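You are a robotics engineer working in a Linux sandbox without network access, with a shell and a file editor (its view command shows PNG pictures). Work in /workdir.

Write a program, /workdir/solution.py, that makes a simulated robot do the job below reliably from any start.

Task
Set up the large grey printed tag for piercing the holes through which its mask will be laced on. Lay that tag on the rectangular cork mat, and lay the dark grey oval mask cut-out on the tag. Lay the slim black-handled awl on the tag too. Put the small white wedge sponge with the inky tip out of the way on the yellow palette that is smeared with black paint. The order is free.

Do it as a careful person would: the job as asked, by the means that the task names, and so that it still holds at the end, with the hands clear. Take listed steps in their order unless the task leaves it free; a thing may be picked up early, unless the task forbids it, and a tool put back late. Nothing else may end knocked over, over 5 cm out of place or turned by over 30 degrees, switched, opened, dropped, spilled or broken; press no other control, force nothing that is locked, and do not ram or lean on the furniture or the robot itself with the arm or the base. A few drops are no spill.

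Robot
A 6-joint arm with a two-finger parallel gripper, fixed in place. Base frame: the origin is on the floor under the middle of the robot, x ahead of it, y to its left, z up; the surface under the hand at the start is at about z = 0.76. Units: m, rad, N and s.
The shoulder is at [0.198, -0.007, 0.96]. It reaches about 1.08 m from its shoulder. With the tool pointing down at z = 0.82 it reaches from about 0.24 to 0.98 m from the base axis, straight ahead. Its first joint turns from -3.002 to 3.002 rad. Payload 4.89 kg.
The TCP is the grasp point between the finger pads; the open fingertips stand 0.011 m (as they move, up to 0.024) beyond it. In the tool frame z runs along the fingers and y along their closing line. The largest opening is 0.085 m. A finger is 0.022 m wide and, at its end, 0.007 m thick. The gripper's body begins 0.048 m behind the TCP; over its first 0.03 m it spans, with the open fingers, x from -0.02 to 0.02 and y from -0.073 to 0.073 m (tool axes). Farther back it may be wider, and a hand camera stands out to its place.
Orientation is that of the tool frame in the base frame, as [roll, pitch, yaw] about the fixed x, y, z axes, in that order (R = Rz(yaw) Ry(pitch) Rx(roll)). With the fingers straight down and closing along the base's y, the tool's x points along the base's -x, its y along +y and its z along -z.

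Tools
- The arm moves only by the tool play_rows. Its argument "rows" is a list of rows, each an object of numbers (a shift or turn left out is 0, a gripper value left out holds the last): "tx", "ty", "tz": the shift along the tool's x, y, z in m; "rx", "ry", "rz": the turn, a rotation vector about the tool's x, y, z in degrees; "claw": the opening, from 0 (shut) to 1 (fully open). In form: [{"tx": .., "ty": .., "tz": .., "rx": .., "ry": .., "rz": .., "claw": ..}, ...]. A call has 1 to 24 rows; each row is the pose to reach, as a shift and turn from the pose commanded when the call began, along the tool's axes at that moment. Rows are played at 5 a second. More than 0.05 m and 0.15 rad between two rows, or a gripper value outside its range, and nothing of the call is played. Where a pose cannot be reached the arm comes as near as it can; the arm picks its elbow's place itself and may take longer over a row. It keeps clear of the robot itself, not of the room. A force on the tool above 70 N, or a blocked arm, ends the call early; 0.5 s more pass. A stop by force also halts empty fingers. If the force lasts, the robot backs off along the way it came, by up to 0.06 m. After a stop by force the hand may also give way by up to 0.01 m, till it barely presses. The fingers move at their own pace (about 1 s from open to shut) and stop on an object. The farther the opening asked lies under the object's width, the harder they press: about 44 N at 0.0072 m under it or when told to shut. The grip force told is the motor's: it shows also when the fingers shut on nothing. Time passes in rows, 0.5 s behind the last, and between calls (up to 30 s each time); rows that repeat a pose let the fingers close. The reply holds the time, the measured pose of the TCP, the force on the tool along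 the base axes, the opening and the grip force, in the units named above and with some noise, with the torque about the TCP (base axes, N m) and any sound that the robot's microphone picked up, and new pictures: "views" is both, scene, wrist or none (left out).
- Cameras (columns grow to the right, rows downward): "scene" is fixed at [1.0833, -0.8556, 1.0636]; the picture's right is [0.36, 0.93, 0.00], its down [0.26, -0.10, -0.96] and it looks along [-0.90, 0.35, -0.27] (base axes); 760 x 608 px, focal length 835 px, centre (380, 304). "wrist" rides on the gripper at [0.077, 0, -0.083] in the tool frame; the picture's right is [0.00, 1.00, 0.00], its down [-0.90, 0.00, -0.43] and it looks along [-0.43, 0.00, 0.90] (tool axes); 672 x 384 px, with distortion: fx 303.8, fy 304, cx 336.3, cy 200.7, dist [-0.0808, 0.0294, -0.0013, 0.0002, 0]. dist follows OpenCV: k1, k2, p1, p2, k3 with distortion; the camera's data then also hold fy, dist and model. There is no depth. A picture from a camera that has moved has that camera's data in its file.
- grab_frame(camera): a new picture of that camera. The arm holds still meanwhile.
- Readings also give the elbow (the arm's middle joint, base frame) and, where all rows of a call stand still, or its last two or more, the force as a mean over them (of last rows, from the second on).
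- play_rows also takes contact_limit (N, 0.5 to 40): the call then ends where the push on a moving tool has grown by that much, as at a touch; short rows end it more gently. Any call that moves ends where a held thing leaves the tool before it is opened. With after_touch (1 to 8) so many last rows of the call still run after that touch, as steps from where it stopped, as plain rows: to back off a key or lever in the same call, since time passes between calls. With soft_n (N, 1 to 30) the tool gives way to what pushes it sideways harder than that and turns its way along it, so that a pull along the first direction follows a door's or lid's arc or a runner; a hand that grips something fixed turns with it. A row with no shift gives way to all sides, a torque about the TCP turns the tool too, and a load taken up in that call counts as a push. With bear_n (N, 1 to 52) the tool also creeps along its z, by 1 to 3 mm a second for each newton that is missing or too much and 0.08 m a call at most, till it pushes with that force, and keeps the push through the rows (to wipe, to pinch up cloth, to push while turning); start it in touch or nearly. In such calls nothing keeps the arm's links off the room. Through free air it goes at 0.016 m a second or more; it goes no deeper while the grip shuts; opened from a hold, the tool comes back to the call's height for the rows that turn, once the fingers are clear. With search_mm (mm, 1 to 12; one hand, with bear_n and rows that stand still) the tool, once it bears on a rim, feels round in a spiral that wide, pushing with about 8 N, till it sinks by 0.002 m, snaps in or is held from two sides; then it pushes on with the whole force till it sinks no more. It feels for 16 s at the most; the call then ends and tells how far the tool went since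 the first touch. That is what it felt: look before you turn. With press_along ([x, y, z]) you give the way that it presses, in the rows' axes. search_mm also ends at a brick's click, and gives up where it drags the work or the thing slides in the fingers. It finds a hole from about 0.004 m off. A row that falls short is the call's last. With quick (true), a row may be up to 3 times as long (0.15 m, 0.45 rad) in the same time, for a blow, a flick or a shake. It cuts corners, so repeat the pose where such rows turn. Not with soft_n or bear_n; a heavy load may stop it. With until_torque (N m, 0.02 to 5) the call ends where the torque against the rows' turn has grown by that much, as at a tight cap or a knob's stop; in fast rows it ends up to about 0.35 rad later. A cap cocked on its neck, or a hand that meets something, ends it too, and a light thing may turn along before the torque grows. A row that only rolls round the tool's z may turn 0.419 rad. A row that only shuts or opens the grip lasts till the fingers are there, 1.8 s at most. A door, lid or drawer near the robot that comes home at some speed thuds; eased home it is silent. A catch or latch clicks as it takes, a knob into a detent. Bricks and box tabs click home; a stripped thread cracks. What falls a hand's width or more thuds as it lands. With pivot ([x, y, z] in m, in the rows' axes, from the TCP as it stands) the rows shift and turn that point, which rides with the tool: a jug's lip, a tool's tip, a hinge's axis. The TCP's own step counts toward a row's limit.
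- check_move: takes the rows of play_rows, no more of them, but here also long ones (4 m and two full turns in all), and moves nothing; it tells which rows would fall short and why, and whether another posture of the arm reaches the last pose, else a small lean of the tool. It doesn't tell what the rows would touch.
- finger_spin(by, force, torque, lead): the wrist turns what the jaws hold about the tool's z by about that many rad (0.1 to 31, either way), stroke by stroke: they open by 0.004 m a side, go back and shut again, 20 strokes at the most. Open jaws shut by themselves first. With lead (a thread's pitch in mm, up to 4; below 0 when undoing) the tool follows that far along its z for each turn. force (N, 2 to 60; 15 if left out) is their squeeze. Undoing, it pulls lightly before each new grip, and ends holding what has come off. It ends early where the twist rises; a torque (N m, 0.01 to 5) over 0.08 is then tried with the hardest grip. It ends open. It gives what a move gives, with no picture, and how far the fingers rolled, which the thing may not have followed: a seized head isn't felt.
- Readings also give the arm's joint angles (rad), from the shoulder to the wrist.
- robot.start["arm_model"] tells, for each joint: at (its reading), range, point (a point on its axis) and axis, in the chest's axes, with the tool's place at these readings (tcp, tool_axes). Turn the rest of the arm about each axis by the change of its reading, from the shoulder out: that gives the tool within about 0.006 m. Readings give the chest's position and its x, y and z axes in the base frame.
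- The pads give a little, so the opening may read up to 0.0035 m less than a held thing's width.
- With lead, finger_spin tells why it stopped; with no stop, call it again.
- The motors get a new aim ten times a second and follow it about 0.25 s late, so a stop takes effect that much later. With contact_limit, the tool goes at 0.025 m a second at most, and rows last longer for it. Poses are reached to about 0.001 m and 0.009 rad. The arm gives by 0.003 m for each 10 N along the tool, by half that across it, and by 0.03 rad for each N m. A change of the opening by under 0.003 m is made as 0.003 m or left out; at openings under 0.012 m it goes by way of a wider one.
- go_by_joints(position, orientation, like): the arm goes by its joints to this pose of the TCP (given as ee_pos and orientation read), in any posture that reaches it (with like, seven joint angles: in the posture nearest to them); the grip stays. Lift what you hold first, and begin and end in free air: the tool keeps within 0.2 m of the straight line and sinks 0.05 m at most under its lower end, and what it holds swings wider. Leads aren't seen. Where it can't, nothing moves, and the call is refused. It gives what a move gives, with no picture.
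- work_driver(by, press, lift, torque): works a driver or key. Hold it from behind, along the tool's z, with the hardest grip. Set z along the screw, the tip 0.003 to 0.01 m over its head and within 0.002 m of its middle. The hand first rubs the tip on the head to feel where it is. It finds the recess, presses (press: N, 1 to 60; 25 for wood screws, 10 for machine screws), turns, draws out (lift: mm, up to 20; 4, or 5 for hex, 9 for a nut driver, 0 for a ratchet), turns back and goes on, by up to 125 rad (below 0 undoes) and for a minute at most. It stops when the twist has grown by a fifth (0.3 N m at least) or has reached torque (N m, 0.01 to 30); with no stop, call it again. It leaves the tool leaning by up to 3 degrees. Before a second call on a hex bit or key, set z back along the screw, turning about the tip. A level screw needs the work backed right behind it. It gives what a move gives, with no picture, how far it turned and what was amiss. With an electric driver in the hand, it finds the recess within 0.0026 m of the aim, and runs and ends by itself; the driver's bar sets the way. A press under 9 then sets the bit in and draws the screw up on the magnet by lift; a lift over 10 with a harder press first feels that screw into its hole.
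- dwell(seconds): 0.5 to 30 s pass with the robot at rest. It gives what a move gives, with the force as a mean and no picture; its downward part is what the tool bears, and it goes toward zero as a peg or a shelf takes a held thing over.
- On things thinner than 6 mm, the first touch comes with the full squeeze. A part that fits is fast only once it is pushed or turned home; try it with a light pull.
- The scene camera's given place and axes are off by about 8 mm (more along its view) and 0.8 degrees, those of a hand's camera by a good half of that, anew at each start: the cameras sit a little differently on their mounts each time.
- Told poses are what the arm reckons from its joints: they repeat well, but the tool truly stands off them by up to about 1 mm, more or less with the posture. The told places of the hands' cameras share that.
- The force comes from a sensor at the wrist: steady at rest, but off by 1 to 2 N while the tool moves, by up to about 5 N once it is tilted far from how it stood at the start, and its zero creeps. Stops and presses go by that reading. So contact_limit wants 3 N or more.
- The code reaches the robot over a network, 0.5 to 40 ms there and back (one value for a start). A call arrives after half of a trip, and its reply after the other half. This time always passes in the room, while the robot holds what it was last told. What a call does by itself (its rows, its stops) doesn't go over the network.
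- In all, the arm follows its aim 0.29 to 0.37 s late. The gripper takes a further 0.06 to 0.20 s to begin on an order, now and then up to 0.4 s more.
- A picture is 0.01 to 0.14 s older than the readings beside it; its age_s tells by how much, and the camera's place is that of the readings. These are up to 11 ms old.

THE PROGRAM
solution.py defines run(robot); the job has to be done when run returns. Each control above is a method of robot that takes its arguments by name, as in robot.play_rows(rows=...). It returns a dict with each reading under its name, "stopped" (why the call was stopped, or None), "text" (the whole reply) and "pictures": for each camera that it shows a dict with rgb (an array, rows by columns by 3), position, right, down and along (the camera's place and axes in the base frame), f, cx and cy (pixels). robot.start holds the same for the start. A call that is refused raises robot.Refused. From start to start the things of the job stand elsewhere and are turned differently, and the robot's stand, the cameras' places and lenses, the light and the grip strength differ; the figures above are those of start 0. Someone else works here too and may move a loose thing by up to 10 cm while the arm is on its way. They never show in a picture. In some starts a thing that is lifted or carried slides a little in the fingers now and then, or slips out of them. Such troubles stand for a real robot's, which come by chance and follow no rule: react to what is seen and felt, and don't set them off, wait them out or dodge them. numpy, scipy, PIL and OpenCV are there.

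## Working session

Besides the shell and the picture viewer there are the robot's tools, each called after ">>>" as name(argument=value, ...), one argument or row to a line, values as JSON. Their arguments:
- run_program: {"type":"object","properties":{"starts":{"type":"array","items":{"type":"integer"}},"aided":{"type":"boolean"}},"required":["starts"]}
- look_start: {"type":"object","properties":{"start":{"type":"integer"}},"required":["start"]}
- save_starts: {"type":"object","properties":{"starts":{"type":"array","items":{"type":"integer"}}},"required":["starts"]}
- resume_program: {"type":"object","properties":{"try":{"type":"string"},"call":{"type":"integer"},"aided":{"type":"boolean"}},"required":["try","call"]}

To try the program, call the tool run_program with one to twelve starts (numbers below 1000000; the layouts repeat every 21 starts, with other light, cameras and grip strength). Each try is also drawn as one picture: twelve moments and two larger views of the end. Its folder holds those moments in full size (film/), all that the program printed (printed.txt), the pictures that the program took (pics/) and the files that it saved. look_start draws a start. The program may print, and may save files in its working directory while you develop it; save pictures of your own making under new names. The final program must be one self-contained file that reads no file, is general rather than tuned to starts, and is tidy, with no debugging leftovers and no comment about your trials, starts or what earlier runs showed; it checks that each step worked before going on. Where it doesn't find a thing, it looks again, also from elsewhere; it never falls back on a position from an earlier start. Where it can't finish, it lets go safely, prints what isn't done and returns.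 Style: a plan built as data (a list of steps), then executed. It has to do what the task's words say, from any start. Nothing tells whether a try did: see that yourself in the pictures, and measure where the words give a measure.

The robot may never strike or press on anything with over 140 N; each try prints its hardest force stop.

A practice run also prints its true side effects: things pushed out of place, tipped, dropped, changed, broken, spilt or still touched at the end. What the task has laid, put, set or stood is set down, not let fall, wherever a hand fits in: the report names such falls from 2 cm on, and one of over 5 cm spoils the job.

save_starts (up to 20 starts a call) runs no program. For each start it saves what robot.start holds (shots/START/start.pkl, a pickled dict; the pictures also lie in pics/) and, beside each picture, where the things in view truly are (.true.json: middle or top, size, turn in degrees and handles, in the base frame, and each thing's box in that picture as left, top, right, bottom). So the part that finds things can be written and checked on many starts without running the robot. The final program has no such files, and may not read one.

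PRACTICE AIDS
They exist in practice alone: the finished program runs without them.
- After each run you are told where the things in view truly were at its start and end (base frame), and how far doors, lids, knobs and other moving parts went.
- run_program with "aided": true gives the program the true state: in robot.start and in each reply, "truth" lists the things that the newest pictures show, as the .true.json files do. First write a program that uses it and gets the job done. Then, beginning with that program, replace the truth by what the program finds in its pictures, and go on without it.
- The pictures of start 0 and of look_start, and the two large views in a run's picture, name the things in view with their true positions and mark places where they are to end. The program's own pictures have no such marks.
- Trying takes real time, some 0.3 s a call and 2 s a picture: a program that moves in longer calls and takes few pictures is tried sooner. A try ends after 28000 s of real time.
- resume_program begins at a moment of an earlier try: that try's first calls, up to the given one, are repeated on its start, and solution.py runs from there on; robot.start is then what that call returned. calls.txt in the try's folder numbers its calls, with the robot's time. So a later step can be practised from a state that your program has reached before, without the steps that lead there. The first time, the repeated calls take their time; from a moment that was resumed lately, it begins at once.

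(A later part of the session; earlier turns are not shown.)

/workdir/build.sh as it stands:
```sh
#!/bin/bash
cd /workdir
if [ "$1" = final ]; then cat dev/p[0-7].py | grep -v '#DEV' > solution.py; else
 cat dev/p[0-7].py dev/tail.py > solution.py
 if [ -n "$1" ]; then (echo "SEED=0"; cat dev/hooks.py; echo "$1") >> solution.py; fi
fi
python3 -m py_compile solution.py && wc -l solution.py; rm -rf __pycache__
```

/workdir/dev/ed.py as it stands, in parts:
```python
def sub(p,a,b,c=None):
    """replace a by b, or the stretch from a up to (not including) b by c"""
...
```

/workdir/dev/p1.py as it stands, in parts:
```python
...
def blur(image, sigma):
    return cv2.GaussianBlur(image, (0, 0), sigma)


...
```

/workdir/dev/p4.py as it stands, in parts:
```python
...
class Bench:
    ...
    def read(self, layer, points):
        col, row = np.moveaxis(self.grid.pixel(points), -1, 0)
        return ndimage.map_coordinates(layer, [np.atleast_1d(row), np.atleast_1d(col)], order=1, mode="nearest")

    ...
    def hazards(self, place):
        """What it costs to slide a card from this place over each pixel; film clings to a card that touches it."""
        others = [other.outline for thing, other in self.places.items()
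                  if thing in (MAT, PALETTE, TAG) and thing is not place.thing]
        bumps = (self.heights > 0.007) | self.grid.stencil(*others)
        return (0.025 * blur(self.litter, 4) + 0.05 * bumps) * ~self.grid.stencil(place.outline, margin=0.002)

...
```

View /tmp/t.png

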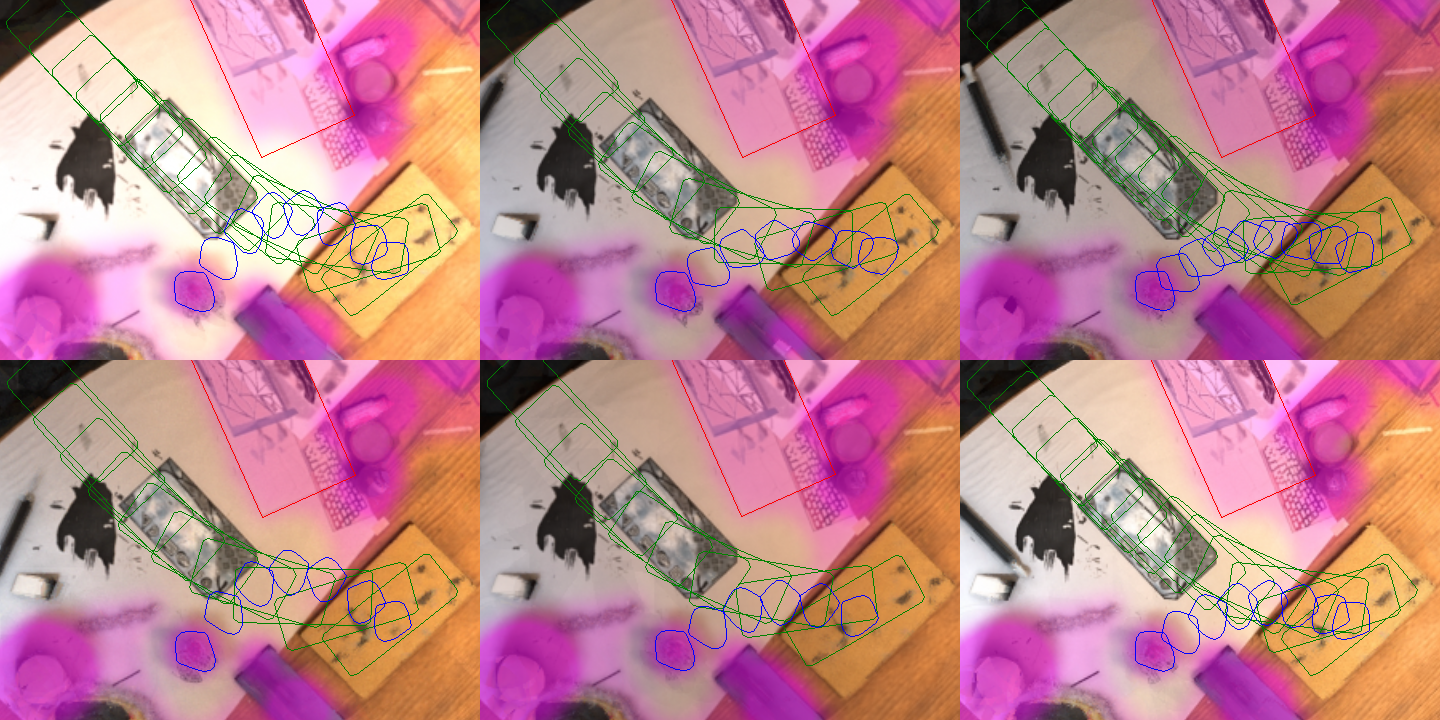

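```bash
cd /workdir; cat dev/ed.py; python3 - <<'E'
exec(open('/workdir/dev/ed.py').read())
sub('p4.py',"(0.025 * blur(self.litter, 4) + 0.05 * bumps)","(0.03 * blur(self.litter, 8) + 0.05 * bumps)")
E
grep -n "blur(self.litter" dev/p4.py; (time python3 dev/slides.py drop > /tmp/drop.txt 2>&1 &) ; time python3 dev/slides.py normal; sleep 60; cat /tmp/drop.txt
```

```text
def sub(p,a,b,c=None):
    """replace a by b, or the stretch from a up to (not including) b by c"""
    p='/workdir/dev/'+p; s=open(p).read()
    assert s.count(a)==1,(s.count(a),a)
    if c is None: s=s.replace(a,b)
    else:
        i=s.index(a); j=s.index(b,i) if b else len(s); s=s[:i]+c+s[j:]
    open(p,'w').write(s)
44:        self.perils = blur(self.litter + 2 * cv2.dilate(np.float32(self.heights > 0.007), disc(10)), 6)
89:        return (0.03 * blur(self.litter, 8) + 0.05 * bumps) * ~self.grid.stencil(place.outline, margin=0.002)
160 cost 1.0 effort 1.0 extra 0.00  0 stretches 2 F 3.5 | 166 cost 1.0 effort 1.0 extra 0.00  0 stretches 2 F 3.5 | 168 cost 1.0 effort 1.0 extra 0.00  0 stretches 2 F 3.5 | 173 cost 1.0 effort 1.0 extra 0.00  0 stretches 2 F 3.5 | 175 cost 1.0 effort 1.0 extra 0.00  0 stretches 2 F 3.5 | 176 cost 1.0 effort 1.0 extra 0.00  0 stretches 2 F 3.5 | 177 cost 1.0 effort 1.0 extra 0.00  0 stretches 2 F 3.5 | 178 cost 1.0 effort 1.0 extra 0.00  0 stretches 2 F 3.5 | 179 cost 1.0 effort 1.0 extra 0.00  0 stretches 2 F 3.5 | 180 cost 1.0 effort 1.0 extra 0.00  0 stretches 2 F 3.5 | 181 cost 1.0 effort 1.0 extra 0.00  0 stretches 2 F 3.5 | 182 cost 1.0 effort 1.0 extra 0.00  0 stretches 2 F 3.5 | 183 cost 1.0 effort 1.0 extra 0.00  0 stretches 2 F 3.5 | 185 cost 1.0 effort 1.0 extra 0.00  0 stretches 2 F 3.5 | 250 cost 1.0 effort 1.0 extra 0.00  0 stretches 2 F 3.5 | 251 cost 1.0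 effort 1.0 extra 0.00  0 stretches 2 F 3.5 | 252 cost 1.0 effort 1.0 extra 0.00  0 stretches 2 F 3.5 | 253 cost 1.0 effort 1.0 extra 0.00  0 stretches 2 F 3.5 | 254 cost 1.0 effort 1.0 extra 0.00  0 stretches 2 F 3.5 | 255 cost 1.0 effort 1.0 extra 0.00  0 stretches 2 F 3.5 | 
real	0m18.067s
user	0m17.800s
sys	0m0.108s
```

```bash
cd /workdir; sleep 100; cat /tmp/drop.txt; pgrep -fa slides.py
```

```text
(no output)
```

```bash
cd /workdir; while pgrep -f dev/slides.py >/dev/null; do sleep 5; done; cat /tmp/drop.txt
```

```text
173 (0.03, -0.02) -33 gap 20: D19 P44 P79 5s
173 (0.07, -0.045) -25 gap 21: D16 D32 P77 8s
173 (0.11, -0.065) -15 gap 31: D16 D20 P76 15s
173 (0.09, -0.025) 0 gap -1: D-8 D31 D77 26s
173 (0.06, 0.0) 0 gap -26: D-25 D32 D82 28s
251 (0.03, -0.02) -33 gap 19: D20 D41 D54 6s
251 (0.07, -0.045) -25 gap 20: D16 D31 P67 18s
251 (0.11, -0.065) -15 gap 30: D24 D22 D69 30s
251 (0.09, -0.025) 0 gap -2: D0 D42 D90 34s
251 (0.06, 0.0) 0 gap -27: D-22 D31 D53 36s
254 (0.03, -0.02) -33 gap 20: P20 P79 0s
254 (0.07, -0.045) -25 gap 21: D19 D34 P81 6s
254 (0.11, -0.065) -15 gap 31: D22 D26 D60 21s
254 (0.09, -0.025) 0 gap -1: D-1 D41 D49 33s
254 (0.06, 0.0) 0 gap -26: D-22 D42 D49 31s
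```

```bash
cd /workdir; ./build.sh "DROP={'tag':(0.45,1.0)}"
```

```text
1880 solution.py
```

>>> run_program(
  starts=[256,257,258,259,260,261],
  aided=true,
)

```text
start 256: the program ran to its end; ended at 497 s after 176 calls; force stops 0; side effects: none; picture: runs/063_start256/film.png
truly, at the start (base frame, m): printed tag middle [0.42, -0.517, 0.761], turned -137.0 degrees; cork piercing mat top [0.665, -0.615, 0.768], turned -135.0 degrees; mask cut-out middle [0.424, -0.665, 0.804], turned -135.0 degrees; awl middle [0.151, -0.5, 0.767], turned -118.0 degrees; wedge sponge middle [0.23, -0.588, 0.767]; paint palette middle [0.3, -0.761, 0.765], turned -135.0 degrees; short eyelash yarn middle [0.327, -0.628, 0.761]; thread spool middle [0.424, -0.665, 0.782], turned -135.0 degrees; coffee mug middle [0.223, -0.712, 0.81], turned -127.0 degrees; cord offcut middle [0.339, -0.701, 0.761]; long eyelash yarn middle [0.338, -0.733, 0.761]; leaf stencil middle [0.52, -0.366, 0.761], its own corners [[0.53, -0.233, 0.761], [0.413, -0.285, 0.761], [0.509, -0.499, 0.76], [0.626, -0.447, 0.761]], 100% lying open; punch lever middle [0.55, -0.733, 0.826], turned to -0.0 degrees (shut 0.0, open 24.0); brick stencil middle [0.598, -0.444, 0.76], its own corners [[0.597, -0.37, 0.76], [0.546, -0.391, 0.76], [0.598, -0.519, 0.76], [0.649, -0.498, 0.76]], 100% lying open; lid middle [0.648, -0.454, 0.818], turned 15.0 degrees; plastic card middle [0.292, -0.788, 0.767], turned -135.0 degrees
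truly, at the end (base frame, m): printed tag middle [0.658, -0.609, 0.769], turned -46.0 degrees; cork piercing mat top [0.667, -0.616, 0.768], turned -134.0 degrees; mask cut-out middle [0.663, -0.622, 0.77], turned 150.0 degrees; awl middle [0.628, -0.594, 0.776], turned -135.0 degrees; wedge sponge middle [0.302, -0.752, 0.775]; paint palette middle [0.3, -0.761, 0.765], turned -135.0 degrees; punch lever middle [0.55, -0.733, 0.826], turned to -0.0 degrees (shut 0.0, open 24.0); cork piercing mat middle [0.667, -0.616, 0.764], turned -134.0 degrees; lever punch middle [0.543, -0.727, 0.782], turned -135.0 degrees; lid middle [0.648, -0.454, 0.818], turned 15.0 degrees; thread spool middle [0.422, -0.662, 0.782], turned -135.0 degrees; medium jar middle [0.648, -0.454, 0.79], turned 15.0 degrees; brick stencil middle [0.598, -0.444, 0.76], its own corners [[0.597, -0.37, 0.76], [0.546, -0.391, 0.76], [0.598, -0.519, 0.76], [0.649, -0.498, 0.76]], 100% lying open; shallow paint pot middle [0.645, -0.405, 0.768], turned -135.0 degrees; black lacing cord middle [0.456, -0.873, 0.761]; cord offcut middle [0.339, -0.701, 0.761]
truly, parts that move: punch lever turns from 0 (shut) to 24 (open) degrees: -0 at the start, -0 to -0 on the way, -0 at the end; rubber roller turns from 0 (shut) to 360 (open) degrees: -0 at the start, -0 to -0 on the way, -0 at the end; binder clip handle turns from 0 (shut) to 32 (open) degrees: -0 at the start, -0 to -0 on the way, -0 at the end; punch pin slides from 0 (shut) to 6 (open) mm: -0 at the start, -0 to -0 on the way, -0 at the end
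Setback while trying to lay the tag on the mat: test: the held thing left the tool

start 257: the program ran to its end; ended at 649 s after 237 calls; force stops 0; side effects: none; picture: runs/063_start257/film.png
truly, at the start (base frame, m): printed tag middle [0.42, -0.517, 0.761], turned -137.0 degrees; cork piercing mat top [0.665, -0.615, 0.768], turned -135.0 degrees; mask cut-out middle [0.424, -0.665, 0.804], turned -135.0 degrees; awl middle [0.121, -0.589, 0.767], turned -69.0 degrees; wedge sponge middle [0.23, -0.588, 0.767]; paint palette middle [0.3, -0.761, 0.765], turned -135.0 degrees; coffee mug middle [0.222, -0.712, 0.81], turned -127.0 degrees; rubber roller middle [0.073, -0.679, 0.777], turned to -0.0 degrees (shut 0.0, open 360.0); short eyelash yarn middle [0.327, -0.628, 0.761]; ink roller middle [0.041, -0.647, 0.77], turned -135.0 degrees; cord offcut middle [0.339, -0.701, 0.761]; computer mouse middle [0.106, -0.76, 0.773], turned -135.0 degrees; plastic spatula middle [0.238, -0.765, 0.764], turned -135.0 degrees; plastic cup middle [0.183, -0.821, 0.797], turned -135.0 degrees; long eyelash yarn middle [0.338, -0.733, 0.761]; thread spool middle [0.424, -0.665, 0.782], turned -135.0 degrees
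truly, at the end (base frame, m): printed tag middle [0.667, -0.62, 0.769], turned -43.0 degrees; cork piercing mat top [0.665, -0.616, 0.768], turned -135.0 degrees; mask cut-out middle [0.671, -0.634, 0.77], turned 138.0 degrees; awl middle [0.65, -0.592, 0.776], turned 48.0 degrees; wedge sponge middle [0.301, -0.752, 0.775]; paint palette middle [0.3, -0.761, 0.765], turned -135.0 degrees; punch lever middle [0.549, -0.733, 0.826], turned to -0.0 degrees (shut 0.0, open 24.0); cork piercing mat middle [0.665, -0.616, 0.764], turned -135.0 degrees; punch pin middle [0.514, -0.698, 0.787], slid to -0.0 (shut 0.0, open 0.006); lever punch middle [0.543, -0.727, 0.782], turned -135.0 degrees; lid middle [0.648, -0.454, 0.818], turned 15.0 degrees; thread spool middle [0.422, -0.663, 0.782], turned -135.0 degrees; medium jar middle [0.648, -0.454, 0.79], turned 15.0 degrees; brick stencil middle [0.598, -0.444, 0.76], its own corners [[0.597, -0.37, 0.76], [0.546, -0.391, 0.76], [0.598, -0.519, 0.76], [0.649, -0.498, 0.76]], 100% lying open; shallow paint pot middle [0.645, -0.405, 0.768], turned -135.0 degrees; black lacing cord middle [0.456, -0.874, 0.761]
truly, parts that move: rubber roller turns from 0 (shut) to 360 (open) degrees: -0 at the start, -0 to -0 on the way, -0 at the end; punch lever turns from 0 (shut) to 24 (open) degrees: -0 at the start, -0 to -0 on the way, -0 at the end; punch pin slides from 0 (shut) to 6 (open) mm: -0 at the start, -0 to -0 on the way, -0 at the end; binder clip handle turns from 0 (shut) to 32 (open) degrees: -0 at the start, -0 to -0 on the way, -0 at the end
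Setback while trying to lay the tag on the mat: stopped in row 17: the held thing left the tool; the commanded pose is now the measured one
Setback while trying to lay the tag on the mat: stopped in row 12: the held thing left the tool; the commanded pose is now the measured one

start 258: the program ran to its end; ended at 739 s after 243 calls; force stops 0; side effects: none; picture: runs/063_start258/film.png
truly, at the start (base frame, m): printed tag middle [0.455, -0.482, 0.761], turned -137.0 degrees; cork piercing mat top [0.7, -0.58, 0.768], turned -135.0 degrees; mask cut-out middle [0.46, -0.629, 0.804], turned -135.0 degrees; awl middle [0.196, -0.468, 0.767], turned 33.0 degrees; wedge sponge middle [0.265, -0.553, 0.767]; paint palette middle [0.336, -0.725, 0.765], turned -135.0 degrees; marker pen middle [0.006, -0.867, 0.769], turned 35.0 degrees; marker pen cap middle [0.034, -0.908, 0.769], turned 35.0 degrees; paint rag middle [-0.152, -1.015, 0.761], its own corners [[-0.162, -0.903, 0.761], [-0.257, -1.042, 0.764], [-0.141, -1.127, 0.764], [-0.042, -0.991, 0.761]], 100% lying open; ink roller middle [0.077, -0.611, 0.77], turned -135.0 degrees; rubber roller middle [0.109, -0.643, 0.777], turned to -0.0 degrees (shut 0.0, open 360.0); computer mouse middle [0.141, -0.725, 0.773], turned -135.0 degrees; cup of creamer middle [0.135, -0.898, 0.788], turned -135.0 degrees; art brush middle [-0.037, -1.052, 0.765], turned -135.0 degrees; plastic cup middle [0.218, -0.786, 0.797], turned -135.0 degrees; yellow paint bottle middle [-0.212, -0.849, 0.599], turned -5.0 degrees
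truly, at the end (base frame, m): printed tag middle [0.703, -0.585, 0.769], turned -44.0 degrees; cork piercing mat top [0.7, -0.58, 0.768], turned -135.0 degrees; mask cut-out middle [0.718, -0.59, 0.77], turned -59.0 degrees; awl middle [0.674, -0.571, 0.776], turned -134.0 degrees; wedge sponge middle [0.338, -0.716, 0.775]; paint palette middle [0.336, -0.725, 0.765], turned -135.0 degrees; lid middle [0.683, -0.419, 0.818], turned 15.0 degrees; cork piercing mat middle [0.7, -0.58, 0.764], turned -135.0 degrees; medium jar middle [0.683, -0.419, 0.79], turned 15.0 degrees; punch lever middle [0.585, -0.698, 0.826], turned to -0.0 degrees (shut 0.0, open 24.0); brick stencil middle [0.633, -0.409, 0.76], its own corners [[0.633, -0.335, 0.76], [0.582, -0.355, 0.76], [0.633, -0.483, 0.76], [0.684, -0.463, 0.76]], 100% lying open; shallow paint pot middle [0.68, -0.37, 0.768], turned -135.0 degrees; punch pin middle [0.55, -0.662, 0.787], slid to -0.0 (shut 0.0, open 0.006); small glue bottle middle [0.674, -0.332, 0.768], turned -66.0 degrees; lever punch middle [0.579, -0.691, 0.782], turned -135.0 degrees; blank tag middle [0.895, -0.329, 0.761], turned -135.0 degrees
truly, parts that move: rubber roller turns from 0 (shut) to 360 (open) degrees: -0 at the start, -0 to -0 on the way, -0 at the end; punch pin slides from 0 (shut) to 6 (open) mm: -0 at the start, -0 to -0 on the way, -0 at the end; binder clip handle turns from 0 (shut) to 32 (open) degrees: -0 at the start, -0 to -0 on the way, -0 at the end; punch lever turns from 0 (shut) to 24 (open) degrees: -0 at the start, -0 to -0 on the way, -0 at the end
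Setback while trying to lay the tag on the mat: test: the held thing left the tool

start 259: the program ran to its end; ended at 610 s after 215 calls; force stops 0; side effects: none; picture: runs/063_start259/film.png
truly, at the start (base frame, m): printed tag middle [0.42, -0.517, 0.761], turned -137.0 degrees; cork piercing mat top [0.665, -0.615, 0.768], turned -135.0 degrees; mask cut-out middle [0.424, -0.665, 0.804], turned -135.0 degrees; awl middle [0.189, -0.462, 0.767], turned -121.0 degrees; wedge sponge middle [0.23, -0.588, 0.767]; paint palette middle [0.3, -0.761, 0.765], turned -135.0 degrees; marker pen middle [-0.03, -0.903, 0.769], turned 35.0 degrees; ink roller middle [0.041, -0.647, 0.77], turned -135.0 degrees; rubber roller middle [0.073, -0.679, 0.777], turned to -0.0 degrees (shut 0.0, open 360.0); marker pen cap middle [-0.001, -0.943, 0.769], turned 35.0 degrees; computer mouse middle [0.106, -0.76, 0.773], turned -135.0 degrees; cup of creamer middle [0.099, -0.933, 0.788], turned -135.0 degrees; paint rag middle [-0.187, -1.05, 0.761], its own corners [[-0.197, -0.939, 0.761], [-0.292, -1.078, 0.764], [-0.177, -1.162, 0.764], [-0.078, -1.026, 0.761]], 100% lying open; plastic cup middle [0.183, -0.821, 0.797], turned -135.0 degrees; art brush middle [-0.072, -1.088, 0.765], turned -135.0 degrees; coffee mug middle [0.223, -0.712, 0.81], turned -127.0 degrees
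truly, at the end (base frame, m): printed tag middle [0.69, -0.629, 0.769], turned -48.0 degrees; cork piercing mat top [0.695, -0.62, 0.768], turned -128.0 degrees; mask cut-out middle [0.704, -0.635, 0.77], turned -62.0 degrees; awl middle [0.677, -0.6, 0.776], turned 42.0 degrees; wedge sponge middle [0.304, -0.752, 0.775]; paint palette middle [0.3, -0.761, 0.765], turned -135.0 degrees; lid middle [0.648, -0.454, 0.818], turned 15.0 degrees; cork piercing mat middle [0.695, -0.62, 0.764], turned -128.0 degrees; punch lever middle [0.55, -0.733, 0.826], turned to -0.0 degrees (shut 0.0, open 24.0); medium jar middle [0.648, -0.454, 0.79], turned 15.0 degrees; lever punch middle [0.543, -0.727, 0.782], turned -135.0 degrees; brick stencil middle [0.598, -0.444, 0.76], its own corners [[0.597, -0.37, 0.76], [0.546, -0.391, 0.76], [0.598, -0.519, 0.76], [0.649, -0.498, 0.76]], 100% lying open; shallow paint pot middle [0.645, -0.405, 0.768], turned -135.0 degrees; thread spool middle [0.422, -0.663, 0.782], turned -135.0 degrees; small glue bottle middle [0.639, -0.368, 0.768], turned -66.0 degrees; elastic offcut middle [0.607, -0.367, 0.761]
truly, parts that move: rubber roller turns from 0 (shut) to 360 (open) degrees: -0 at the start, -0 to -0 on the way, -0 at the end; punch lever turns from 0 (shut) to 24 (open) degrees: -0 at the start, -0 to -0 on the way, -0 at the end; binder clip handle turns from 0 (shut) to 32 (open) degrees: -0 at the start, -0 to -0 on the way, -0 at the end; punch pin slides from 0 (shut) to 6 (open) mm: -0 at the start, -0 to -0 on the way, -0 at the end
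Setback while trying to lay the tag on the mat: test: the held thing left the tool

start 260: the program ran to its end; ended at 614 s after 220 calls; force stops 0; side effects: none; picture: runs/063_start260/film.png
truly, at the start (base frame, m): printed tag middle [0.49, -0.517, 0.761], turned -137.0 degrees; cork piercing mat top [0.735, -0.615, 0.768], turned -135.0 degrees; mask cut-out middle [0.495, -0.665, 0.804], turned -135.0 degrees; awl middle [0.257, -0.443, 0.767], turned 60.0 degrees; wedge sponge middle [0.301, -0.588, 0.767]; paint palette middle [0.371, -0.761, 0.765], turned -135.0 degrees; ink roller middle [0.112, -0.647, 0.77], turned -135.0 degrees; coffee mug middle [0.293, -0.712, 0.81], turned -127.0 degrees; rubber roller middle [0.144, -0.679, 0.777], turned to -0.0 degrees (shut 0.0, open 360.0); computer mouse middle [0.176, -0.76, 0.773], turned -135.0 degrees; short eyelash yarn middle [0.398, -0.628, 0.761]; plastic spatula middle [0.309, -0.765, 0.764], turned -135.0 degrees; plastic cup middle [0.253, -0.821, 0.797], turned -135.0 degrees; long eyelash yarn middle [0.408, -0.733, 0.761]; plastic card middle [0.363, -0.788, 0.767], turned -135.0 degrees; thread spool middle [0.495, -0.665, 0.782], turned -135.0 degrees
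truly, at the end (base frame, m): printed tag middle [0.737, -0.626, 0.769], turned -47.0 degrees; cork piercing mat top [0.736, -0.615, 0.768], turned -135.0 degrees; mask cut-out middle [0.745, -0.64, 0.77], turned 163.0 degrees; awl middle [0.724, -0.599, 0.776], turned 43.0 degrees; wedge sponge middle [0.366, -0.752, 0.775]; paint palette middle [0.371, -0.761, 0.765], turned -135.0 degrees; lid middle [0.718, -0.454, 0.818], turned 15.0 degrees; cork piercing mat middle [0.736, -0.615, 0.764], turned -135.0 degrees; punch lever middle [0.62, -0.733, 0.826], turned to -0.0 degrees (shut 0.0, open 24.0); medium jar middle [0.718, -0.454, 0.79], turned 15.0 degrees; lever punch middle [0.614, -0.727, 0.782], turned -135.0 degrees; brick stencil middle [0.668, -0.444, 0.76], its own corners [[0.668, -0.37, 0.76], [0.617, -0.391, 0.76], [0.669, -0.519, 0.76], [0.72, -0.498, 0.76]], 100% lying open; shallow paint pot middle [0.716, -0.405, 0.768], turned -135.0 degrees; thread spool middle [0.492, -0.662, 0.782], turned -135.0 degrees; small glue bottle middle [0.709, -0.368, 0.768], turned -66.0 degrees; leaf stencil middle [0.59, -0.366, 0.761], its own corners [[0.6, -0.233, 0.761], [0.484, -0.285, 0.761], [0.58, -0.499, 0.76], [0.697, -0.447, 0.761]], 100% lying open
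truly, parts that move: rubber roller turns from 0 (shut) to 360 (open) degrees: -0 at the start, -0 to -0 on the way, -0 at the end; punch lever turns from 0 (shut) to 24 (open) degrees: -0 at the start, -0 to -0 on the way, -0 at the end; punch pin slides from 0 (shut) to 6 (open) mm: -0 at the start, -0 to -0 on the way, -0 at the end
Setback while trying to lay the tag on the mat: stopped in row 10: the held thing left the tool; the commanded pose is now the measured one

start 261: the program ran to its end; ended at 669 s after 242 calls; force stops 0; side effects: none; picture: runs/063_start261/film.png
truly, at the start (base frame, m): printed tag middle [0.526, -0.482, 0.761], turned -137.0 degrees; cork piercing mat top [0.771, -0.58, 0.768], turned -135.0 degrees; mask cut-out middle [0.53, -0.629, 0.804], turned -135.0 degrees; awl middle [0.361, -0.45, 0.767], turned 112.0 degrees; wedge sponge middle [0.336, -0.553, 0.767]; paint palette middle [0.406, -0.725, 0.765], turned -135.0 degrees; ink roller middle [0.147, -0.611, 0.77], turned -135.0 degrees; rubber roller middle [0.179, -0.643, 0.777], turned to -0.0 degrees (shut 0.0, open 360.0); computer mouse middle [0.212, -0.725, 0.773], turned -135.0 degrees; marker pen middle [0.077, -0.867, 0.769], turned 35.0 degrees; coffee mug middle [0.329, -0.677, 0.81], turned -127.0 degrees; marker pen cap middle [0.105, -0.908, 0.769], turned 35.0 degrees; plastic cup middle [0.289, -0.786, 0.797], turned -135.0 degrees; cup of creamer middle [0.205, -0.898, 0.788], turned -135.0 degrees; plastic spatula middle [0.345, -0.73, 0.764], turned -135.0 degrees; indigo paint bottle middle [-0.079, -0.636, 0.567], turned 58.0 degrees
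truly, at the end (base frame, m): printed tag middle [0.765, -0.585, 0.769], turned -49.0 degrees; cork piercing mat top [0.761, -0.577, 0.768], turned -137.0 degrees; mask cut-out middle [0.779, -0.591, 0.77], turned -64.0 degrees; awl middle [0.753, -0.555, 0.776], turned 41.0 degrees; paint palette middle [0.406, -0.725, 0.765], turned -135.0 degrees; lid middle [0.754, -0.419, 0.818], turned 15.0 degrees; cork piercing mat middle [0.761, -0.577, 0.764], turned -137.0 degrees; punch lever middle [0.656, -0.698, 0.826], turned to -0.0 degrees (shut 0.0, open 24.0); medium jar middle [0.754, -0.419, 0.79], turned 15.0 degrees; punch pin middle [0.62, -0.662, 0.787], slid to -0.0 (shut 0.0, open 0.006); lever punch middle [0.649, -0.691, 0.782], turned -135.0 degrees; brick stencil middle [0.704, -0.409, 0.76], its own corners [[0.704, -0.335, 0.76], [0.653, -0.355, 0.76], [0.704, -0.483, 0.76], [0.755, -0.463, 0.76]], 100% lying open; shallow paint pot middle [0.751, -0.37, 0.768], turned -135.0 degrees; thread spool middle [0.528, -0.626, 0.782], turned -135.0 degrees; small glue bottle middle [0.745, -0.332, 0.768], turned -66.0 degrees; leaf stencil middle [0.626, -0.331, 0.761], its own corners [[0.636, -0.197, 0.761], [0.519, -0.25, 0.761], [0.615, -0.464, 0.76], [0.732, -0.412, 0.761]], 100% lying open
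truly, parts that move: rubber roller turns from 0 (shut) to 360 (open) degrees: -0 at the start, -0 to -0 on the way, -0 at the end; punch pin slides from 0 (shut) to 6 (open) mm: -0 at the start, -0 to -0 on the way, -0 at the end; binder clip handle turns from 0 (shut) to 32 (open) degrees: -0 at the start, -0 to -0 on the way, -0 at the end; punch lever turns from 0 (shut) to 24 (open) degrees: -0 at the start, -0 to -0 on the way, -0 at the end
Setback while trying to lay the tag on the mat: test: the held thing left the tool
Setback while trying to lay the tag on the mat: the mat has been moved
```

```bash
cd /workdir; cat dev/brief.py; for n in 257 259 261; do echo "#### $n"; grep -v "pic \|push F\|survey\|confirm" runs/063_start$n/out.txt | cut -c1-150 | grep -v "spot" | head -70; done
```

```text
import sys,glob,re
for d in sorted(glob.glob('/workdir/runs/'+sys.argv[1]+'*')):
    L=open(d+'/out.txt').read().replace('np.float64','').split('\n')
    print('###',d[14:],L[0][:12])
    print('  confirm',' '.join('%s:%s'%(l.split()[1][:3],l.split()[2]) for l in L if l.startswith('confirm')))
    print('  plans',' | '.join(re.sub(r' cost [-0-9.]+| grip|plan |room ','',l) for l in L if l.startswith('plan')))
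    print('  F',' '.join(l.split()[-1] for l in L if l.startswith(('took sponge','over sponge'))),'travel',' '.join('%s/%s'%(l.split()[-5],l.split()[-1]) for l in L if l.startswith('travel')),'over',' '.join(l.split()[-1] for l in L if l.startswith('overhang')))
    low={}
    for l in L:
        m=re.match(r'  (spot|survey) (\w+) ([0-9.]+)',l)
        if m: low.setdefault(m[2],[]).append(float(m[3]))
    print('  min',{k:min(v) for k,v in low.items()})
    n={}
    for l in L:
        m=re.match(r' +\[moved call \d+\] ([a-z -]+) \[',l)
        if m: n[m[1]]=n.get(m[1],0)+1
        if 'TROUBLE' in l or 'Error' in l: print('  ',l[:140])
    print('  moved',n)
#### 257
table 0.7602 [ 0.0045  0.0067 -0.0049  0.0017  0.0068 -0.0087]
== lay the tag on the mat  t=67.5
slide cost 1.0 effort 1.0 extra 0.00 to [ 0.278 -0.368] twist 0 stretches 2 F 3.5
     [moved call 59] printed tag [ 0.42  -0.517  0.761] -> [ 0.349 -0.442  0.761] -137.0 0
slide cost 0.5 effort 0.5 extra 0.00 to [ 0.279 -0.37 ] twist 0 stretches 1 F 3.5
     [moved call 72] printed tag [ 0.349 -0.442  0.761] -> [ 0.28  -0.368  0.761] -137.0 0
plan tag room 0.0140 cost 0.0025 bite 223 -0.049 -1 lay -45
took tag 0.0012 16.3
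TEST drop at 0.79
travel [ 0.607 -0.623  0.858] late 2.5 lift 0.00 aside -0.06 room 0.026
  STOP call 79 stopped in row 17: the held thing left the tool; the commanded pose is now the measured one
TROUBLE stopped in row 17: the held thing left the tool; the commanded pose is now the measured one
     [moved call 83] printed tag [ 0.28  -0.368  0.761] -> [ 0.442 -0.549  0.761] -121.0 0
slide cost 2.7 effort 2.7 extra 0.00 to [ 0.225 -0.392] twist -20 stretches 3 F 6.0
     [moved call 98] printed tag [ 0.442 -0.549  0.761] -> [ 0.377 -0.504  0.761] -125.0 0
slide cost 2.0 effort 1.9 extra 0.00 to [ 0.285 -0.348] twist 0 stretches 2 F 6.0
     [moved call 111] printed tag [ 0.377 -0.504  0.761] -> [ 0.338 -0.435  0.761] -125.0 0
slide cost 1.5 effort 1.5 extra 0.00 to [ 0.285 -0.348] twist 0 stretches 1 F 6.0
     [moved call 122] printed tag [ 0.338 -0.435  0.761] -> [ 0.292 -0.357  0.761] -125.0 0
plan tag room 0.0140 cost 0.0025 bite 235 -0.049 -1 lay -45
took tag 0.0012 17.1
travel [ 0.607 -0.623  0.858] late 5.0 lift 0.00 aside -0.06 room 0.026
  STOP call 129 stopped in row 12: the held thing left the tool; the commanded pose is now the measured one
TROUBLE stopped in row 12: the held thing left the tool; the commanded pose is now the measured one
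     [moved call 133] printed tag [ 0.292 -0.357  0.761] -> [ 0.37  -0.481  0.761] -119.0 0
slide cost 2.2 effort 2.2 extra 0.00 to [ 0.255 -0.368] twist -20 stretches 2 F 6.0
     [moved call 146] printed tag [ 0.37  -0.481  0.761] -> [ 0.321 -0.434  0.761] -126.0 0
slide cost 1.5 effort 1.5 extra 0.00 to [ 0.285 -0.348] twist 0 stretches 1 F 6.0
     [moved call 157] printed tag [ 0.321 -0.434  0.761] -> [ 0.289 -0.356  0.761] -126.0 0
plan tag room 0.0140 cost 0.0025 bite 234 -0.049 -1 lay -45
took tag 0.0012 16.6
travel [ 0.607 -0.623  0.858] late 5.0 lift 0.00 aside -0.06 room 0.026
over tag 0.0012 16.6
     [moved call 166] printed tag [ 0.289 -0.356  0.761] -> [ 0.667 -0.62   0.826] -48.0 42
touch dz 0.0001 [-1.0, 1.0, 0.6]
     [moved call 175] printed tag [ 0.667 -0.62   0.826] -> [ 0.667 -0.619  0.769] -43.0 0
overhang tag -0.0102
== lay the mask on the tag  t=474.6
plan mask room 0.0099 cost 0.0127 bite 315 0 -1 lay -132
took mask 0.0008 16.8
travel [ 0.695 -0.607  0.85 ] late 1.0 lift 0.00 aside 0.04 room 0.020
over mask 0.0008 16.8
     [moved call 188] mask cut-out [ 0.424 -0.665  0.804] -> [ 0.672 -0.632  0.819] 138.0 42
touch dz 0.0004 [-0.7, 0.9, 2.1]
     [moved call 196] mask cut-out [ 0.672 -0.632  0.819] -> [ 0.671 -0.634  0.77 ] 138.0 0
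overhang mask -0.0158
== lay the awl on the tag  t=536.1
plan awl room 0.0140 cost 0.0060 grip cost 0.0000
took awl 0.014 24.1
     [moved call 205] awl [ 0.121 -0.589  0.767] -> [ 0.122 -0.589  0.796] -68.0 0
hold: end 0.049 [0.0, 0.0, 0.10000000149011612, 0.10000000149011612, 0.10000000149011612, 0.10000000149011612, 0.20000000298023224, 0.2000000029802322
travel [ 0.644 -0.601  0.82 ] late 1.0 lift 0.10 aside 0.00 room 0.026
over awl 0.0136 23.6
     [moved call 208] awl [ 0.122 -0.589  0.796] -> [ 0.651 -0.592  0.801] 48.0 6
touch dz 0.0000 [0.1, -0.2, 0.2]
     [moved call 215] awl [ 0.651 -0.592  0.801] -> [ 0.65  -0.592  0.776] 48.0 9
overhang awl -0.0095
== lay the sponge on the palette  t=588.4
plan sponge room 0.0140 cost 0.0074 grip cost 0.0062
took sponge 0.0196 0.9
travel [ 0.311 -0.751  0.822] late 1.0 lift 0.08 aside 0.08 room 0.009
over sponge 0.0196 0.6
     [moved call 228] wedge sponge [ 0.23  -0.588  0.767] -> [ 0.301 -0.751  0.799] None None
touch dz -0.0000 [0.3, -0.4, 1.0]
     [moved call 235] wedge sponge [ 0.301 -0.751  0.799] -> [ 0.301 -0.752  0.775] None None
overhang sponge -0.0208
== lay the tag on the mat  t=639.2
overhang tag -0.011
== lay the mask on the tag  t=649.2
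overhang mask -0.0164
#### 259
table 0.7596 [-0.0022  0.0003  0.0014 -0.0004  0.0045 -0.0001]
== lay the tag on the mat  t=69.1
slide cost 1.0 effort 1.0 extra 0.00 to [ 0.278 -0.368] twist 0 stretches 2 F 3.5
plan awl room 0.0140 cost 0.0051 grip cost 0.0000
took awl 0.014 22.0
     [moved call 55] awl [ 0.189 -0.462  0.767] -> [ 0.19  -0.462  0.795] -120.0 0
hold: end 0.049 [0.0, 0.10000000149011612, 0.20000000298023224, 0.20000000298023224, 0.10000000149011612, 0.20000000298023224, 0.30000001192092896, 0.
travel [ 0.225 -0.513  0.811] late 1.0 lift 0.00 aside 0.00 room 0.025
over awl 0.014 21.3
touch dz -0.0002 [-0.5, 0.1, 0.6]
     [moved call 63] awl [ 0.19  -0.462  0.795] -> [ 0.215 -0.508  0.767] 170.0 27
slide cost 1.0 effort 1.0 extra 0.00 to [ 0.279 -0.369] twist 0 stretches 2 F 3.5
     [moved call 76] printed tag [ 0.42  -0.517  0.761] -> [ 0.349 -0.442  0.761] -137.0 0
slide cost 0.5 effort 0.5 extra 0.00 to [ 0.28  -0.369] twist 0 stretches 1 F 3.5
     [moved call 89] printed tag [ 0.349 -0.442  0.761] -> [ 0.28  -0.369  0.761] -136.0 0
plan tag room 0.0140 cost 0.0025 bite 223 -0.049 -1 lay -45
took tag 0.0013 14.3
TEST drop at 0.74
travel [ 0.608 -0.623  0.857] late 2.5 lift 0.00 aside -0.06 room 0.021
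TROUBLE test: the held thing left the tool
     [moved call 103] printed tag [ 0.28  -0.369  0.761] -> [ 0.529 -0.583  0.766] -90.0 3
shove room 0.0140 cost 0.0330 misfit 0.160 angle -45 length 0.098 F 2.5
     [moved call 116] printed tag [ 0.529 -0.583  0.766] -> [ 0.594 -0.608  0.767] -92.0 4
     [moved call 116] cork piercing mat [ 0.665 -0.615  0.768] -> [ 0.694 -0.619  0.768] -128.0 None
shove room 0.0126 cost 0.0246 misfit 0.135 angle -53 length 0.098 F 2.5
     [moved call 133] printed tag [ 0.594 -0.608  0.767] -> [ 0.667 -0.601  0.769] -74.0 0
shove room 0.0140 cost 0.0080 misfit 0.070 angle -37 length 0.086 F 0.0
     [moved call 147] printed tag [ 0.667 -0.601  0.769] -> [ 0.688 -0.63   0.769] -48.0 0
overhang tag -0.0048
== lay the mask on the tag  t=423.0
plan mask room 0.0115 cost 0.0134 bite 315 0 1 lay 28
took mask 0.0007 14.9
travel [ 0.672 -0.651  0.85 ] late 1.0 lift 0.00 aside 0.04 room 0.023
over mask 0.0007 15.9
     [moved call 164] mask cut-out [ 0.424 -0.665  0.804] -> [ 0.703 -0.634  0.82 ] -62.0 42
touch dz 0.0007 [-1.2, 0.8, 0.3]
     [moved call 172] mask cut-out [ 0.703 -0.634  0.82 ] -> [ 0.704 -0.635  0.77 ] -62.0 0
overhang mask -0.0165
== lay the awl on the tag  t=487.5
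plan awl room 0.0140 cost 0.0060 grip cost 0.0000
took awl 0.014 21.8
     [moved call 182] awl [ 0.215 -0.508  0.767] -> [ 0.215 -0.509  0.795] 171.0 23
hold: end 0.049 [0.0, 0.10000000149011612, 0.10000000149011612, 0.10000000149011612, 0.10000000149011612, 0.20000000298023224, 0.20000000298023224, 0.
travel [ 0.67  -0.606  0.82 ] late 1.0 lift 0.06 aside 0.00 room 0.027
over awl 0.0137 21.8
     [moved call 185] awl [ 0.215 -0.509  0.795] -> [ 0.677 -0.6    0.802] 42.0 27
touch dz 0.0000 [-0.2, -0.2, -0.1]
     [moved call 192] awl [ 0.677 -0.6    0.802] -> [ 0.677 -0.6    0.776] 42.0 27
overhang awl -0.0105
== lay the sponge on the palette  t=543.6
plan sponge room 0.0117 cost 0.0048 grip cost 0.0036
took sponge 0.0187 1.0
travel [ 0.311 -0.751  0.822] late 1.0 lift 0.02 aside 0.12 room 0.008
over sponge 0.0187 1.0
     [moved call 205] wedge sponge [ 0.23  -0.588  0.767] -> [ 0.302 -0.753  0.8  ] None None
touch dz -0.0001 [-0.6, 0.5, 0.6]
     [moved call 212] wedge sponge [ 0.302 -0.753  0.8  ] -> [ 0.304 -0.752  0.775] None None
overhang sponge -0.0212
== lay the tag on the mat  t=593.5
overhang tag -0.0027
== lay the mask on the tag  t=609.6
overhang mask -0.017
== lay the awl on the tag  t=609.6
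overhang awl -0.01
== lay the sponge on the palette  t=609.6
overhang sponge -0.021
#### 261
table 0.7596 [ 0.0034 -0.0029  0.001   0.007   0.0017 -0.0009]
== lay the tag on the mat  t=70.1
slide cost 1.0 effort 1.0 extra 0.00 to [ 0.385 -0.333] twist 0 stretches 2 F 3.5
     [moved call 59] printed tag [ 0.526 -0.482  0.761] -> [ 0.455 -0.407  0.761] -137.0 0
slide cost 0.5 effort 0.5 extra 0.00 to [ 0.383 -0.33 ] twist 0 stretches 1 F 3.5
     [moved call 72] printed tag [ 0.455 -0.407  0.761] -> [ 0.383 -0.331  0.761] -137.0 0
plan tag room 0.0140 cost 0.0025 bite 223 -0.049 -1 lay -45
took tag 0.0011 19.6
TEST drop at 0.68
travel [ 0.714 -0.587  0.857] late 5.0 lift 0.00 aside -0.04 room 0.020
TROUBLE test: the held thing left the tool
     [moved call 87] printed tag [ 0.383 -0.331  0.761] -> [ 0.629 -0.521  0.765] -117.0 3
slide cost 1.7 effort 1.7 extra 0.00 to [ 0.335 -0.373] twist 0 stretches 3 F 6.0
plan awl room 0.0140 cost 0.0103 grip cost 0.0000
took awl 0.0141 26.8
     [moved call 98] awl [ 0.361 -0.45   0.767] -> [ 0.361 -0.449  0.795] 111.0 3
hold: end 0.050 [0.0, 0.0, 0.10000000149011612, 0.10000000149011612, 0.20000000298023224, 0.4000000059604645, 0.5, 0.5, 0.5, 0.5, 0.5, 0.5, 0.40000000
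travel [ 0.395 -0.519  0.811] late 1.0 lift 0.00 aside 0.00 room 0.016
over awl 0.0141 26.6
touch dz 0.0002 [0.1, 0.3, 0.5]
     [moved call 106] awl [ 0.361 -0.449  0.795] -> [ 0.387 -0.513  0.767] 147.0 9
slide cost 1.7 effort 1.7 extra 0.00 to [ 0.335 -0.373] twist 0 stretches 3 F 6.0
     [moved call 119] printed tag [ 0.629 -0.521  0.765] -> [ 0.61  -0.513  0.761] -117.0 0
     [moved call 119] cork piercing mat [ 0.771 -0.58   0.768] -> [ 0.76  -0.577  0.768] -137.0 None
slide cost 1.6 effort 1.6 extra 0.00 to [ 0.333 -0.374] twist 0 stretches 3 F 6.0
     [moved call 132] printed tag [ 0.61  -0.513  0.761] -> [ 0.529 -0.474  0.761] -116.0 0
slide cost 1.1 effort 1.1 extra 0.00 to [ 0.333 -0.375] twist 0 stretches 2 F 3.5
     [moved call 145] printed tag [ 0.529 -0.474  0.761] -> [ 0.431 -0.424  0.761] -117.0 0
slide cost 0.6 effort 0.6 extra 0.00 to [ 0.333 -0.375] twist 0 stretches 1 F 3.5
     [moved call 156] printed tag [ 0.431 -0.424  0.761] -> [ 0.333 -0.375  0.761] -117.0 0
plan tag room 0.0140 cost 0.0025 bite 243 -0.049 -1 lay -45
took tag 0.0011 19.8
travel [ 0.714 -0.587  0.857] late 5.0 lift 0.00 aside -0.04 room 0.023
over tag 0.0011 19.8
     [moved call 165] printed tag [ 0.333 -0.375  0.761] -> [ 0.775 -0.586  0.824] -50.0 42
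TROUBLE the mat has been moved
travel [ 0.745 -0.565  0.974] late 2.5 lift 0.00 aside 0.00 room 0.050
     [moved call 169] printed tag [ 0.775 -0.586  0.824] -> [ 0.787 -0.605  0.934] -33.0 92
travel [ 0.703 -0.582  0.857] late 1.0 lift 0.00 aside 0.00 room 0.032
over tag 0.0011 20.0
     [moved call 171] printed tag [ 0.787 -0.605  0.934] -> [ 0.764 -0.585  0.822] -56.0 42
touch dz 0.0007 [-2.1, 0.4, -1.0]
     [moved call 179] printed tag [ 0.764 -0.585  0.822] -> [ 0.763 -0.585  0.769] -49.0 0
overhang tag -0.0078
== lay the mask on the tag  t=499.3
plan mask room 0.0105 cost 0.0134 bite 315 0 1 lay 27
took mask 0.0009 20.2
travel [ 0.747 -0.606  0.85 ] late 1.0 lift 0.00 aside 0.04 room 0.023
over mask 0.0009 20.0
     [moved call 191] mask cut-out [ 0.53  -0.629  0.804] -> [ 0.778 -0.591  0.819] -63.0 42
touch dz 0.0005 [3.4, 2.4, 1.3]
     [moved call 199] mask cut-out [ 0.778 -0.591  0.819] -> [ 0.779 -0.591  0.77 ] -64.0 0
overhang mask -0.0167
== lay the awl on the tag  t=554.4
plan awl room 0.0140 cost 0.0061 grip cost 0.0000
took awl 0.0136 26.8
     [moved call 210] awl [ 0.387 -0.513  0.767] -> [ 0.387 -0.514  0.795] 146.0 7
hold: end 0.050 [0.0, 0.0, 0.0, 0.10000000149011612, 0.10000000149011612, 0.20000000298023224, 0.10000000149011612, 0.10000000149011612, 0.10000000149
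travel [ 0.746 -0.562  0.82 ] late 1.0 lift 0.04 aside -0.02 room 0.022
over awl 0.0136 26.5
     [moved call 213] awl [ 0.387 -0.514  0.795] -> [ 0.754 -0.557  0.8  ] 41.0 9
touch dz -0.0001 [-0.1, -0.2, -0.5]
     [moved call 220] awl [ 0.754 -0.557  0.8  ] -> [ 0.753 -0.555  0.776] 41.0 9
overhang awl -0.0099
== lay the sponge on the palette  t=610.7
plan sponge room 0.0130 cost 0.0062 grip cost 0.0062
took sponge 0.0176 0.9
travel [ 0.412 -0.716  0.822] late 1.0 lift 0.02 aside 0.12 room 0.006
over sponge 0.0176 0.9
     [moved call 233] wedge sponge [ 0.336 -0.553  0.767] -> [ 0.401 -0.717  0.799] None None
```

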